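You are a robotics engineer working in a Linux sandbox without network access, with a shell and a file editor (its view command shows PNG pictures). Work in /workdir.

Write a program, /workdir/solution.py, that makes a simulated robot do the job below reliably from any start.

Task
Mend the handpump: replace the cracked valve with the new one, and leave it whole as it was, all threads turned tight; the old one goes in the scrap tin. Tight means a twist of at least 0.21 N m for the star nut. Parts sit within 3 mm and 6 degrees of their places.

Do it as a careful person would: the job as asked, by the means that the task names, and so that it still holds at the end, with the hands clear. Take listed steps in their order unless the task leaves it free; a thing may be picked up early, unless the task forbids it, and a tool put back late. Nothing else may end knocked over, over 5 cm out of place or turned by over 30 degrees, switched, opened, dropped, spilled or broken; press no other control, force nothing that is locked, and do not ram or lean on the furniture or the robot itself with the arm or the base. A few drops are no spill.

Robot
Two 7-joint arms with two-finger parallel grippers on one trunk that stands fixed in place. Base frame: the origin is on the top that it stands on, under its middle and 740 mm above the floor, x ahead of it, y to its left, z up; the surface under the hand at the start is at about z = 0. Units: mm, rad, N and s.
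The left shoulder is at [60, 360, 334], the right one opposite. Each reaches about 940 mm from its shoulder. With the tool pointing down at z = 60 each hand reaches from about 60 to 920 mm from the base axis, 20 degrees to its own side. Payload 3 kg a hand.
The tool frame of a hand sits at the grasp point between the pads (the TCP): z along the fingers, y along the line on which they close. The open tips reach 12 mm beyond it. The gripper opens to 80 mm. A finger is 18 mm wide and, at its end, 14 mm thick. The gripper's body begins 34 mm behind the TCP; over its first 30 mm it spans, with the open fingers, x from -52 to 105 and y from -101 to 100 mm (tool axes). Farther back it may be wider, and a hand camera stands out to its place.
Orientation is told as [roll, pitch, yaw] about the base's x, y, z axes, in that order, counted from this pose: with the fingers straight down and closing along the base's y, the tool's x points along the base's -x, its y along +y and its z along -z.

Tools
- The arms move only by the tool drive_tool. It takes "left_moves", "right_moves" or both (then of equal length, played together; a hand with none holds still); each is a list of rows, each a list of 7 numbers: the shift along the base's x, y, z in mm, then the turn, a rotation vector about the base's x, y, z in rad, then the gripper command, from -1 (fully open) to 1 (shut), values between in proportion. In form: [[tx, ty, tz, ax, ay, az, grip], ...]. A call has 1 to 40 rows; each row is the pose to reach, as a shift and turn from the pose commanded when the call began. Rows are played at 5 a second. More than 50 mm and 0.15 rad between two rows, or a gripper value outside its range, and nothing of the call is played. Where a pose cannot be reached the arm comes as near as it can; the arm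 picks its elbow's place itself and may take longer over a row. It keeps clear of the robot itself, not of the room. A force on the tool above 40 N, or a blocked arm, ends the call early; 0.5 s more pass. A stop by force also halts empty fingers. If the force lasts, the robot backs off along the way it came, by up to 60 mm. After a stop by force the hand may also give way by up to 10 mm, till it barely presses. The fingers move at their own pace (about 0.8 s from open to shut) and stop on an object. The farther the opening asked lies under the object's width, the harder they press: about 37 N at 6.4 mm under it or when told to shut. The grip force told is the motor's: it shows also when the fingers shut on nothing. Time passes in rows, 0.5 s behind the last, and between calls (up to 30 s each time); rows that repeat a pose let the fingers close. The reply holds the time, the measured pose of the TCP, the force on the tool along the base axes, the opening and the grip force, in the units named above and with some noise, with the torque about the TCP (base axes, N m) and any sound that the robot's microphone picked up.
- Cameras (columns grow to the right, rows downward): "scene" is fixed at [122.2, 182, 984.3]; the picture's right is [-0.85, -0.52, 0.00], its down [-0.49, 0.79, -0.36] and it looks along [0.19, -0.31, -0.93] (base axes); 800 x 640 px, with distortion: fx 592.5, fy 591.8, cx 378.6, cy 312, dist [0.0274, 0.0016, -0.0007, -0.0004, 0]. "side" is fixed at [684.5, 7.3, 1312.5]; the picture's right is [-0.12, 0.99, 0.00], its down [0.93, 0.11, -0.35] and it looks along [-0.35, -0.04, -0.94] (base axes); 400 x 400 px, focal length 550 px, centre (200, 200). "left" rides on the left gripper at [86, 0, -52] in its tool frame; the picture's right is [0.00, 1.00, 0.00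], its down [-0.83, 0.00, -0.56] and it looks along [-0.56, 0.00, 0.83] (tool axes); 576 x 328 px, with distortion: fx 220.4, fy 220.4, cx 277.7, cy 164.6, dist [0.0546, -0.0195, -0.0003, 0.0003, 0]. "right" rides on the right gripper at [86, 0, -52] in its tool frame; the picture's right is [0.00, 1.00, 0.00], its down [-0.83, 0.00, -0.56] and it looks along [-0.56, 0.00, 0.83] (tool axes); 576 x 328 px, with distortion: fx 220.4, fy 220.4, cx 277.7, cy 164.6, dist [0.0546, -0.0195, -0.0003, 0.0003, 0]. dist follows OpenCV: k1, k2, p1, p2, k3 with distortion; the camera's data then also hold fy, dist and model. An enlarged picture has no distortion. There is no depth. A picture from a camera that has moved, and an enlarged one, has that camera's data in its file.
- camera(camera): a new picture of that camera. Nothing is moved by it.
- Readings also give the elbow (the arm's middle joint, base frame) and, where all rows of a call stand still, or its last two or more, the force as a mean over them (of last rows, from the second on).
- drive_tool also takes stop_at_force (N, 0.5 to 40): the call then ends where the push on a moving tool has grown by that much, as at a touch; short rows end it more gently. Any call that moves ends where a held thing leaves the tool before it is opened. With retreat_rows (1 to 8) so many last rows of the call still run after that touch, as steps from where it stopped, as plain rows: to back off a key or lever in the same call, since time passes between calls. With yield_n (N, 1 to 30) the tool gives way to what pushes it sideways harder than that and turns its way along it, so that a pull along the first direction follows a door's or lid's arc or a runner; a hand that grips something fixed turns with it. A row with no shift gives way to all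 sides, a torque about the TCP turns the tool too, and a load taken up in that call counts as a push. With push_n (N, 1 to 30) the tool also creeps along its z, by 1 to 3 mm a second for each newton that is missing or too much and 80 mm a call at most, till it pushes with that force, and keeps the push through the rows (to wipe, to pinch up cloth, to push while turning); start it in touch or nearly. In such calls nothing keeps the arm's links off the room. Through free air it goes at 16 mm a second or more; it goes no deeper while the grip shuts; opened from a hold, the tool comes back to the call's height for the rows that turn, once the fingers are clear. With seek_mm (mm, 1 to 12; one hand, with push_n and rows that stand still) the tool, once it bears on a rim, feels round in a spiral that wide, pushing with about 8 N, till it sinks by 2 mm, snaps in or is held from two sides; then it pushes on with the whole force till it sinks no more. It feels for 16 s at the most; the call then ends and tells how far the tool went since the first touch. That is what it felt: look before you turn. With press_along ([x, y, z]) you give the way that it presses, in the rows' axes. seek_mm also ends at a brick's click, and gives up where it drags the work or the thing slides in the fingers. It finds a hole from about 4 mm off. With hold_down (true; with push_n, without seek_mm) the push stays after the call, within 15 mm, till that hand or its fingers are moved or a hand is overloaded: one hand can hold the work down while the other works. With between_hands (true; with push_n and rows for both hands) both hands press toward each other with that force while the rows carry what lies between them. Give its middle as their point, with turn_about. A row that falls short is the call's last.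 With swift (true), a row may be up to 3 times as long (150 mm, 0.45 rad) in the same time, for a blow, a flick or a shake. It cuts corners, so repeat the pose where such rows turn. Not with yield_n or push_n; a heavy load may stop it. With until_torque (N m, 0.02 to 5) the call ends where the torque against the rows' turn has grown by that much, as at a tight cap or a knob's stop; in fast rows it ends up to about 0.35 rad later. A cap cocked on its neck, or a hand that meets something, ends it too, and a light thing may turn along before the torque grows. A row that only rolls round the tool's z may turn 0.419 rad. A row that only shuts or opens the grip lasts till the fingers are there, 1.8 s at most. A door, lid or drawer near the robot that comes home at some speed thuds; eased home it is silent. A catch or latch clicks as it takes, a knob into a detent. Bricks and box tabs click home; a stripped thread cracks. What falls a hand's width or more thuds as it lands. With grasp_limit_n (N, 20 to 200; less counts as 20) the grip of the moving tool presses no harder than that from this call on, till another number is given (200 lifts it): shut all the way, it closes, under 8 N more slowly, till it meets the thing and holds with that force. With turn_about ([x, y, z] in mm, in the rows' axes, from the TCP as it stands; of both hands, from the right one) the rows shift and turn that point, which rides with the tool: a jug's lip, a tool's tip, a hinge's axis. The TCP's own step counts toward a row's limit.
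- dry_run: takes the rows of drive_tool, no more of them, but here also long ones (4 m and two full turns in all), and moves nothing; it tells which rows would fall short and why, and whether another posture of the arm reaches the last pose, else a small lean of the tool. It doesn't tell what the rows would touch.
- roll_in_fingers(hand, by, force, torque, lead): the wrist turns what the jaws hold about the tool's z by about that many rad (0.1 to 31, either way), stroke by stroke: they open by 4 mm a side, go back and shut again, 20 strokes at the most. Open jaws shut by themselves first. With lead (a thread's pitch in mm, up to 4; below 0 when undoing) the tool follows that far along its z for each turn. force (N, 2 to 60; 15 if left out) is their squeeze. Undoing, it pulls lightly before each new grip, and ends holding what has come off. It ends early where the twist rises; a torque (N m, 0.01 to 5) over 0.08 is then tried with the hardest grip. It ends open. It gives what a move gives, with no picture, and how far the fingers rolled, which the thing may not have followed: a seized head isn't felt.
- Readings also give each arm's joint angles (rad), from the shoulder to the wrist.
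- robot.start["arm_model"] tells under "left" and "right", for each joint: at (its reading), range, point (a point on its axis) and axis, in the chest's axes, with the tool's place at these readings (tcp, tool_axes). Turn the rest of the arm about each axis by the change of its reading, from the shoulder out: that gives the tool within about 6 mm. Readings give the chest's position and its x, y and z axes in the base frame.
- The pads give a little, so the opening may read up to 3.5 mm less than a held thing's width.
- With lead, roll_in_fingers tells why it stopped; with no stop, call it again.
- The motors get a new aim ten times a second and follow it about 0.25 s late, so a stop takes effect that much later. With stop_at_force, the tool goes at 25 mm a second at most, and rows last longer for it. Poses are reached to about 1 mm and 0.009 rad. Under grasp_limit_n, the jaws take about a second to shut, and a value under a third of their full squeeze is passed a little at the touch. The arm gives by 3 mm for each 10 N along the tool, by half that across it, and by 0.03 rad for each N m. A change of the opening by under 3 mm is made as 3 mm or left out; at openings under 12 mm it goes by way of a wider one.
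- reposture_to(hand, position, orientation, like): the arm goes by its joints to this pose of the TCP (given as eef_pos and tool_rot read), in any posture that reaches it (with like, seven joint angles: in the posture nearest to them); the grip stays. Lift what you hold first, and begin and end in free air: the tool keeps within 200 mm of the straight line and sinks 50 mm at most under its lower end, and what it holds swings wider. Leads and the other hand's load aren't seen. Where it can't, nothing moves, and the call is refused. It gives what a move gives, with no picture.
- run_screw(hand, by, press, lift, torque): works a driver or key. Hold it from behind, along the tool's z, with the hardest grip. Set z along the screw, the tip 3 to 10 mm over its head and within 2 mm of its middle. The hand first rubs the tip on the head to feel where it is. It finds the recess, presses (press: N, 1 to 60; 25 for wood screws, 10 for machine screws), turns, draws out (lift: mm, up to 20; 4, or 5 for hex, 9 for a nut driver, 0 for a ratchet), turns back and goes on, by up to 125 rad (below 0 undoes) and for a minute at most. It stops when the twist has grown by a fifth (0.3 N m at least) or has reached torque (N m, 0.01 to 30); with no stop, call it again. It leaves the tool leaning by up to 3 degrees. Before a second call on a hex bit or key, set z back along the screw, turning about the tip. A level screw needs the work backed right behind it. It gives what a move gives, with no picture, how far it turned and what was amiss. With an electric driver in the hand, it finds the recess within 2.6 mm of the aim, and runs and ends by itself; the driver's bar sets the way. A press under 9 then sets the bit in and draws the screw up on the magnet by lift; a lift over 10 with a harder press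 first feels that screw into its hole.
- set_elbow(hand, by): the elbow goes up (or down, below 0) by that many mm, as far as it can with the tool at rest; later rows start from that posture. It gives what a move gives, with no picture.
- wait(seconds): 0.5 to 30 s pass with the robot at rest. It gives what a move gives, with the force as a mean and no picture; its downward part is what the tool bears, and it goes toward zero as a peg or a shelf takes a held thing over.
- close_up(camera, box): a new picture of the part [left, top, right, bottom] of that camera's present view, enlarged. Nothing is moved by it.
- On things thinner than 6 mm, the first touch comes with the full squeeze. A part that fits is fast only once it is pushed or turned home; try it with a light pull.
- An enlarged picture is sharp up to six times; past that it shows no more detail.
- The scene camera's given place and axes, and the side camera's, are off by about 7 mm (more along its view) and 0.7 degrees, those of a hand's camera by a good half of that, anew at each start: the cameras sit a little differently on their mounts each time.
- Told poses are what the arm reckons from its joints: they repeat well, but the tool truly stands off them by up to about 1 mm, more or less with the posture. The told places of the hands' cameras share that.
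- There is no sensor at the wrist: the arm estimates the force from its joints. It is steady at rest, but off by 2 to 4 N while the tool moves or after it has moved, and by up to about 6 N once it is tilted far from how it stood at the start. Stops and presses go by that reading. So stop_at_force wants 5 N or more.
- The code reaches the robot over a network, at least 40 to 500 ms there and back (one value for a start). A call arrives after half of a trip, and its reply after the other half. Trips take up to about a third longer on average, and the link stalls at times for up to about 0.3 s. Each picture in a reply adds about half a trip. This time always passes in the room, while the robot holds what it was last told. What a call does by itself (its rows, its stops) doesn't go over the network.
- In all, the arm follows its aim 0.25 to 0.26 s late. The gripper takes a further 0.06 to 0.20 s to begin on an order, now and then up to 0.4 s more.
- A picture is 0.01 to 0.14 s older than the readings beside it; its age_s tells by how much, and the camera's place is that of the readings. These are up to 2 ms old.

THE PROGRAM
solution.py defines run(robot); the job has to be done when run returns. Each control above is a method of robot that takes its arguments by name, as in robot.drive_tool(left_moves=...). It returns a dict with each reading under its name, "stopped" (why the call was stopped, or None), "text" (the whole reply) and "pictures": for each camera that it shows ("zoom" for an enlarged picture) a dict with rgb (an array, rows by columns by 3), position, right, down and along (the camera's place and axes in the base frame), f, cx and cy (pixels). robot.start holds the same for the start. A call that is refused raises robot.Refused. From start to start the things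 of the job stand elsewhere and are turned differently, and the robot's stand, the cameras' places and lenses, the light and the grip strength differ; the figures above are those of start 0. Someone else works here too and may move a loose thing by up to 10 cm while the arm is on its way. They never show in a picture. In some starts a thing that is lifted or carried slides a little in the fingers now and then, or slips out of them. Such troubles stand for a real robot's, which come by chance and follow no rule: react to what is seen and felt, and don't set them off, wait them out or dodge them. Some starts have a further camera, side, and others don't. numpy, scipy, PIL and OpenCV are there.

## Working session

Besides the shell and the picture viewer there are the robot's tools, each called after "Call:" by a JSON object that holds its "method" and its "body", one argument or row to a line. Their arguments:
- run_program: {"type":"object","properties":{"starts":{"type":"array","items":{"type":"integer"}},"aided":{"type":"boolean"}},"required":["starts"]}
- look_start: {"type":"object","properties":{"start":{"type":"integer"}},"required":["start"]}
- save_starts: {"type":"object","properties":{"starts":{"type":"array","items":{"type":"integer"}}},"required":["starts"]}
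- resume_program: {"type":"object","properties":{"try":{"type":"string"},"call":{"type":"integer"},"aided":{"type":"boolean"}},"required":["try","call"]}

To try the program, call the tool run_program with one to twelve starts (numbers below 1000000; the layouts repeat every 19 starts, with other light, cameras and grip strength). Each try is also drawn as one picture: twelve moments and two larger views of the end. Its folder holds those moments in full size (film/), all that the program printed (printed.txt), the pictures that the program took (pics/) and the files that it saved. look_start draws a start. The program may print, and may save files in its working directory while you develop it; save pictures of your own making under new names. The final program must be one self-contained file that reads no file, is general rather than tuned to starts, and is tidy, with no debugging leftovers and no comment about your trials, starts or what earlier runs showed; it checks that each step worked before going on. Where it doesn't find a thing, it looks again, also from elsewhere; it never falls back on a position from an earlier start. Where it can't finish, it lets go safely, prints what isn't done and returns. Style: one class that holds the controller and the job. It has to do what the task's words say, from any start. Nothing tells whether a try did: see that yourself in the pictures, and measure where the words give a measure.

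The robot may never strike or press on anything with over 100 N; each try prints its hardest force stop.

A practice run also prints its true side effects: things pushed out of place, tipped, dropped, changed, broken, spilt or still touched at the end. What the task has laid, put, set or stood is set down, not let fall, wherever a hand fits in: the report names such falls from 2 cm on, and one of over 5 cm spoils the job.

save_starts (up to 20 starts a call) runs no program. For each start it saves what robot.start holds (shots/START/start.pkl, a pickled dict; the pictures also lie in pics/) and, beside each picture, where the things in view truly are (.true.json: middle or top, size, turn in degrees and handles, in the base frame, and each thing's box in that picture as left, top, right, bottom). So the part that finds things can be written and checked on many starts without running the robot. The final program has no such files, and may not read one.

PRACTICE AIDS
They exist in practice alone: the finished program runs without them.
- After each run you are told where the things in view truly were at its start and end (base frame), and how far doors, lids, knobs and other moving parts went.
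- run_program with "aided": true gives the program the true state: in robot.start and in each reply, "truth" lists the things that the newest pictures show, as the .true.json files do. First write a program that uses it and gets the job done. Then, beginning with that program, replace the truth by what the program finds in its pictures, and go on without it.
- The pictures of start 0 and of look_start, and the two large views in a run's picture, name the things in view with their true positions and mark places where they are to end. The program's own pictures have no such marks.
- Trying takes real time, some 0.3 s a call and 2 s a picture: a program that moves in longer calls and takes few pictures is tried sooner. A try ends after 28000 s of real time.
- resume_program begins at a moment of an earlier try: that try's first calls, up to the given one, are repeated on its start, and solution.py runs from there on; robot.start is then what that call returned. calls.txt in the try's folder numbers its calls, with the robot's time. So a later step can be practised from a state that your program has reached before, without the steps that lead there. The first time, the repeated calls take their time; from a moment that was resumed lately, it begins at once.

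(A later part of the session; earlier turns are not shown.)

```bash
cd /workdir; python3 - <<'E'
import json,pickle,os
for s in sorted((int(x) for x in os.listdir('shots')),key=lambda s:(s%19,s)):
    d=pickle.load(open(f'shots/{s}/start.pkl','rb'))
    t=json.load(open(f'shots/{s}/pics/000_scene.true.json'))['things']
    g=lambda n:[(x.get('centre',x.get('top'))[:2],x['yaw']) for x in t if x['name']==n][:1]
    print(s%19,s,'side' in d['pictures'],g('new valve'),g('star nut'),g('pump scrap'),g('leaflet'),d['pictures']['scene']['position'],d['pictures']['left']['f'],d['pictures']['scene']['f'])
E
```

```text
0 0 True [([228.0, 130.0], -91.0)] [([378.0, 22.0], -90.0)] [([314.0, -205.0], 117.0)] [([615.0, 0.0], -90.0)] [122.2 182.  984.3] 220.4 592.5
0 19 True [([228.0, 130.0], -91.0)] [([378.0, 22.0], -90.0)] [([314.0, -205.0], 117.0)] [([615.0, -1.0], -90.0)] [-126.9  267.3  846.7] 220.4 698.9
0 38 True [([228.0, 130.0], -91.0)] [([378.0, 22.0], -90.0)] [([314.0, -205.0], 117.0)] [([615.0, 0.0], -90.0)] [ -37.5 -193.6  978.2] 220.4 735.1
0 1045 True [([228.0, 130.0], -91.0)] [([378.0, 22.0], -90.0)] [([314.0, -205.0], 117.0)] [([615.0, -1.0], -90.0)] [ 104.4   16.3 1008.8] 220.4 692.6
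1 1 True [([275.0, 189.0], 95.0)] [([278.0, 122.0], -90.0)] [([251.0, -158.0], -3.0)] [([542.0, -10.0], -85.0)] [-96.    0.9 883.5] 220.4 393.0
1 20 True [([275.0, 189.0], 95.0)] [([278.0, 122.0], -90.0)] [([251.0, -158.0], -3.0)] [([542.0, -10.0], -85.0)] [ 53.9  27.4 996.8] 220.4 846.7
1 1046 True [([275.0, 189.0], 95.0)] [([278.0, 122.0], -90.0)] [([251.0, -158.0], -4.0)] [([542.0, -11.0], -85.0)] [159.2  12.6 992.3] 220.4 820.4
2 2 True [([43.0, 207.0], -123.0)] [([278.0, 122.0], -90.0)] [([250.0, -150.0], 158.0)] [([527.0, 95.0], -100.0)] [-298.7 -397.2  781.5] 220.4 660.9
2 21 True [([43.0, 207.0], -123.0)] [([278.0, 122.0], -90.0)] [([250.0, -150.0], 158.0)] [([527.0, 95.0], -100.0)] [-471.9 -358.4  714.5] 220.4 777.3
2 1047 True [([43.0, 208.0], -123.0)] [([278.0, 122.0], -90.0)] [([250.0, -149.0], 158.0)] [([527.0, 95.0], -100.0)] [-307.6 -297.1  863.2] 220.4 802.8
3 3 True [([209.0, 155.0], 101.0)] [([378.0, 172.0], -90.0)] [([373.0, -108.0], 34.0)] [([655.0, -31.0], -95.0)] [ 22.8 636.1 807.5] 220.4 889.8
3 22 True [([209.0, 155.0], 101.0)] [([378.0, 172.0], -90.0)] [([373.0, -108.0], 34.0)] [([655.0, -31.0], -95.0)] [ 664.1 -497.2  684.2] 220.4 741.8
3 1048 True [([209.0, 155.0], 101.0)] [([378.0, 172.0], -90.0)] [([373.0, -108.0], 34.0)] [([655.0, -31.0], -95.0)] [ 133.2  161.4 1016.8] 220.4 613.7
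4 4 True [([152.0, 251.0], 152.0)] [([378.0, 122.0], -90.0)] [([348.0, -165.0], -68.0)] [([617.0, 188.0], -101.0)] [ -57.3 -349.9  926.4] 220.4 852.0
4 23 True [([152.0, 251.0], 152.0)] [([378.0, 122.0], -90.0)] [([348.0, -165.0], -68.0)] [([617.0, 188.0], -101.0)] [ 668.  -563.9  711.4] 220.4 838.4
4 1049 True [([152.0, 251.0], 152.0)] [([378.0, 122.0], -90.0)] [([348.0, -165.0], -68.0)] [([617.0, 188.0], -101.0)] [ 193.1   51.5 1073.2] 220.4 881.4
5 5 True [([284.0, 216.0], -25.0)] [([328.0, 72.0], -90.0)] [([379.0, -169.0], -66.0)] [([578.0, -112.0], -93.0)] [ 44.1 -15.7 983. ] 220.4 681.9
5 24 True [([284.0, 216.0], -25.0)] [([328.0, 72.0], -90.0)] [([379.0, -169.0], -66.0)] [([578.0, -112.0], -93.0)] [ 175.6 -694.2  588.5] 220.4 803.6
5 1050 True [([284.0, 216.0], -25.0)] [([328.0, 72.0], -90.0)] [([379.0, -169.0], -66.0)] [([578.0, -112.0], -93.0)] [ 38.6  -8.  996.6] 220.4 889.8
6 6 True [([195.0, 169.0], 12.0)] [([278.0, 72.0], -90.0)] [([268.0, -186.0], 174.0)] [([490.0, -115.0], -80.0)] [-92.9   6.6 886.3] 220.4 425.5
6 25 True [([195.0, 169.0], 12.0)] [([278.0, 72.0], -90.0)] [([268.0, -186.0], 174.0)] [([490.0, -115.0], -80.0)] [ 271.2   22.8 1059.9] 220.4 874.2
6 1051 True [([195.0, 169.0], 12.0)] [([278.0, 72.0], -90.0)] [([268.0, -186.0], 174.0)] [([490.0, -115.0], -80.0)] [  48.    20.  1005.1] 220.4 681.8
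7 7 True [([387.0, 225.0], 63.0)] [([378.0, 22.0], -90.0)] [([276.0, -214.0], 167.0)] [([603.0, -82.0], -85.0)] [ -261.6 -1183.3  1044.9] 220.4 889.8
7 26 True [([387.0, 225.0], 63.0)] [([378.0, 22.0], -90.0)] [([276.0, -214.0], 167.0)] [([603.0, -82.0], -85.0)] [   1.  -656.2  611.1] 220.4 889.8
7 1052 True [([387.0, 225.0], 63.0)] [([378.0, 22.0], -90.0)] [([276.0, -214.0], 167.0)] [([604.0, -82.0], -85.0)] [126.1 635.8 641.3] 220.4 803.3
8 8 True [([247.0, 265.0], 166.0)] [([328.0, 172.0], -90.0)] [([302.0, -85.0], -75.0)] [([576.0, 148.0], -95.0)] [ -32.5 -302.5  814.1] 220.4 696.2
8 27 True [([247.0, 265.0], 166.0)] [([328.0, 172.0], -90.0)] [([302.0, -85.0], -75.0)] [([576.0, 148.0], -95.0)] [-363.3 -407.9 1000.2] 220.4 889.8
8 1053 True [([247.0, 265.0], 166.0)] [([328.0, 172.0], -90.0)] [([302.0, -85.0], -75.0)] [([576.0, 148.0], -95.0)] [ 467.  -356.2  846.7] 220.4 889.8
9 9 True [([336.0, 233.0], 161.0)] [([378.0, 72.0], -90.0)] [([316.0, -182.0], -99.0)] [([587.0, 10.0], -96.0)] [-14.9 928.1 863.4] 220.4 889.8
9 28 True [([336.0, 233.0], 161.0)] [([378.0, 72.0], -90.0)] [([316.0, -182.0], -99.0)] [([587.0, 10.0], -96.0)] [ -59.3 -360.6  842.6] 220.4 786.6
9 1054 True [([336.0, 233.0], 161.0)] [([378.0, 72.0], -90.0)] [([316.0, -182.0], -99.0)] [([587.0, 10.0], -96.0)] [ 313.3  -45.3 1016.1] 220.4 751.1
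10 10 True [([233.0, 226.0], -139.0)] [([278.0, 122.0], -90.0)] [([281.0, -228.0], -127.0)] [([486.0, 110.0], -92.0)] [-89.5   1.7 889.3] 220.4 319.2
10 29 True [([233.0, 226.0], -139.0)] [([278.0, 122.0], -90.0)] [([281.0, -228.0], -127.0)] [([486.0, 110.0], -92.0)] [ 459.1 -676.2 1172. ] 220.4 889.8
10 1055 True [([233.0, 226.0], -139.0)] [([278.0, 122.0], -90.0)] [([281.0, -228.0], -127.0)] [([486.0, 110.0], -92.0)] [ 202.   224.6 1065.5] 220.4 784.2
11 11 True [([287.0, 167.0], -10.0)] [([378.0, 122.0], -90.0)] [([291.0, -135.0], -77.0)] [([600.0, -6.0], -95.0)] [-150.5 -332.3  761.5] 220.4 889.8
11 30 True [([287.0, 167.0], -10.0)] [([378.0, 122.0], -90.0)] [([291.0, -135.0], -77.0)] [([600.0, -6.0], -95.0)] [268.3 557.3 861. ] 220.4 828.8
11 1056 True [([287.0, 167.0], -10.0)] [([378.0, 122.0], -90.0)] [([291.0, -135.0], -77.0)] [([600.0, -6.0], -95.0)] [ -41.9 1264.2 1016.4] 220.4 889.8
12 12 True [([382.0, -82.0], -156.0)] [([378.0, 122.0], -90.0)] [([244.0, -156.0], -89.0)] [([591.0, -35.0], -77.0)] [-175.8  315.9  811.7] 220.4 889.8
12 31 True [([382.0, -82.0], -156.0)] [([378.0, 122.0], -90.0)] [([244.0, -156.0], -89.0)] [([591.0, -35.0], -77.0)] [ 374.7 -132.9 1036.3] 220.4 889.8
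12 1057 True [([382.0, -82.0], -156.0)] [([378.0, 122.0], -90.0)] [([244.0, -157.0], -89.0)] [([591.0, -35.0], -77.0)] [473.4  53.2 961.1] 220.4 706.4
13 13 True [([357.0, 215.0], 57.0)] [([378.0, 122.0], -90.0)] [([203.0, -228.0], -128.0)] [([599.0, -60.0], -93.0)] [ 107.4  116.9 1002.9] 220.4 743.7
13 32 True [([357.0, 215.0], 57.0)] [([378.0, 122.0], -90.0)] [([203.0, -228.0], -128.0)] [([599.0, -59.0], -93.0)] [ 102.1   -7.3 1016.5] 220.4 743.9
13 1039 True [([357.0, 215.0], 57.0)] [([378.0, 122.0], -90.0)] [([203.0, -228.0], -128.0)] [([599.0, -59.0], -93.0)] [  90.7  106.9 1026.9] 220.4 762.4
13 1058 True [([357.0, 215.0], 57.0)] [([378.0, 122.0], -90.0)] [([203.0, -228.0], -128.0)] [([599.0, -59.0], -93.0)] [ 244.3  160.2 1084.6] 220.4 860.4
14 14 True [([335.0, -74.0], -180.0)] [([328.0, 122.0], -90.0)] [([214.0, -232.0], -51.0)] [([524.0, 173.0], -83.0)] [-218.6  389.3  812.8] 220.4 889.8
14 33 True [([335.0, -74.0], -180.0)] [([328.0, 122.0], -90.0)] [([214.0, -232.0], -51.0)] [([524.0, 173.0], -83.0)] [-156.5  319.9  850.3] 220.4 889.8
14 1040 True [([335.0, -74.0], -180.0)] [([328.0, 122.0], -90.0)] [([214.0, -232.0], -51.0)] [([524.0, 173.0], -83.0)] [ 455.   -37.3 1066.2] 220.4 889.8
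15 15 True [([405.0, 198.0], 162.0)] [([378.0, 122.0], -90.0)] [([433.0, -264.0], -127.0)] [([654.0, 19.0], -84.0)] [132.2  29.7 997.8] 220.4 883.1
15 34 True [([405.0, 198.0], 162.0)] [([378.0, 122.0], -90.0)] [([433.0, -264.0], -127.0)] [([654.0, 19.0], -84.0)] [133.7 -24.  960.4] 220.4 844.5
15 1041 True [([404.0, 198.0], 162.0)] [([378.0, 122.0], -90.0)] [([433.0, -264.0], -127.0)] [([654.0, 19.0], -84.0)] [ 382.5 -122.7 1025.9] 220.4 770.4
16 16 True [([359.0, 177.0], 53.0)] [([328.0, 72.0], -90.0)] [([341.0, -154.0], -6.0)] [([551.0, 101.0], -84.0)] [  83.3 -184.2  981.4] 220.4 601.1
16 35 True [([359.0, 177.0], 53.0)] [([328.0, 72.0], -90.0)] [([341.0, -154.0], -6.0)] [([551.0, 101.0], -84.0)] [ 64.  -10.1 960.8] 220.4 889.8
16 1042 True [([359.0, 177.0], 53.0)] [([328.0, 72.0], -90.0)] [([341.0, -154.0], -6.0)] [([551.0, 101.0], -84.0)] [ 60.7  37.8 962.5] 220.4 889.8
17 17 True [([423.0, 207.0], 43.0)] [([328.0, 172.0], -90.0)] [([246.0, -62.0], -89.0)] [([601.0, 177.0], -95.0)] [-197.3 -293.   706. ] 220.4 765.4
17 36 True [([423.0, 207.0], 43.0)] [([328.0, 172.0], -90.0)] [([246.0, -62.0], -89.0)] [([601.0, 177.0], -95.0)] [ 283.6  207.2 1029.3] 220.4 889.8
17 1043 True [([423.0, 207.0], 43.0)] [([328.0, 172.0], -90.0)] [([246.0, -62.0], -89.0)] [([601.0, 177.0], -95.0)] [ 217.7   67.2 1046.3] 220.4 646.4
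18 18 True [([268.0, 179.0], -4.0)] [([278.0, 122.0], -90.0)] [([340.0, -163.0], -128.0)] [([557.0, 35.0], -86.0)] [194.5  14.5 981.3] 220.4 889.8
18 37 True [([268.0, 179.0], -4.0)] [([278.0, 122.0], -90.0)] [([340.0, -163.0], -128.0)] [([557.0, 35.0], -86.0)] [  6.2 189.9 974.9] 220.4 633.6
18 1044 True [([268.0, 179.0], -4.0)] [([278.0, 122.0], -90.0)] [([340.0, -163.0], -128.0)] [([557.0, 35.0], -86.0)] [  29.1  109.1 1028.9] 220.4 846.0
```

```bash
cd /workdir; cat > dev/meas.py <<'E'
import json,numpy as np,cv2
def cam(f):
    c=json.load(open(f.replace('.png','.json')))
    for k in('position','right','down','along'): c[k]=np.array(c[k])
    c['rgb']=cv2.imread(f)[...,::-1].copy(); return c
def ray(c,uv):
    uv=np.atleast_2d(uv).astype(float)
    n=np.stack([(uv[:,0]-c['cx'])/c['f'],(uv[:,1]-c['cy'])/c.get('fy',c['f'])],1)
    if 'dist' in c: n=cv2.undistortPoints(n[:,None],np.eye(3),np.array(c['dist']))[:,0]
    return n[:,:1]*c['right']+n[:,1:]*c['down']+c['along']
def hit(c,uv,z,ax=2):
    d=ray(c,uv); return c['position']+d*((z-c['position'][ax])/d[:,ax])[:,None]
E
python3 - <<'E'
import sys; sys.path.insert(0,'dev')
from meas import *
np.set_printoptions(precision=1,suppress=True)
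c=cam('runs/002_start5/pics/002_zoom.png')
n=hit(c,[[178,274],[618,345]],78); print(n, np.linalg.norm(n[0]-n[1])); o=n.mean(0); o[2]=0
print('top outer',hit(c,[[309,190],[509,205],[410,104],[410,288]],189)-o)
print('top inner',hit(c,[[331,190],[487,203],[410,124],[410,269]],189)-o)
print('lugs',hit(c,[[408,58],[452,65]],186)-o)
print('plate',hit(c,[[246,200],[578,251],[185,548],[533,605]],6)-o)
print('flange',hit(c,[[131,300],[160,340],[325,435],[440,452],[645,400],[300,218],[505,243]],64)-o)
print('spout',hit(c,[[330,500],[403,505],[365,530]],120)-o)
c=cam('runs/003_start5/pics/021_left.png')
print('side',hit(c,[[190,255],[200,275],[245,300],[245,278],[345,168],[300,160],[310,303],[330,303]],0,1))
E
```

```text
[[331.7  61.1  78. ]
 [331.3 -83.2  78. ]] 144.31660312374783
top outer [[ -3.8  29.8 189. ]
 [  1.1 -27.9 189. ]
 [ 27.5   4.8 189. ]
 [-28.4  -3.3 189. ]]
top inner [[ -2.7  23.5 189. ]
 [  0.7 -21.6 189. ]
 [ 21.3   3.9 189. ]
 [-22.7  -2.5 189. ]]
lugs [[ 43.1   7.5 186. ]
 [ 43.   -5.6 186. ]]
plate [[ 54.2  59.2   6. ]
 [ 54.6 -59.6   6. ]
 [-72.3  58.9   6. ]
 [-72.2 -59.9   6. ]]
flange [[ -6.7  87.1  64. ]
 [-18.6  75.2  64. ]
 [-41.3  16.8  64. ]
 [-40.8 -20.7  64. ]
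 [-12.8 -84.   64. ]
 [ 30.6  36.6  64. ]
 [ 33.1 -32.   64. ]]
spout [[-75.9  10.9 120. ]
 [-73.8 -11.  120. ]
 [-83.2  -0.9 120. ]]
side [[241.4   0.  117.1]
 [253.7   0.  135. ]
 [298.5   0.  156. ]
 [297.4   0.  137.9]
 [407.3  -0.   24.4]
 [355.5   0.   14.4]
 [359.2   0.  158.4]
 [377.8   0.  158.3]]
```

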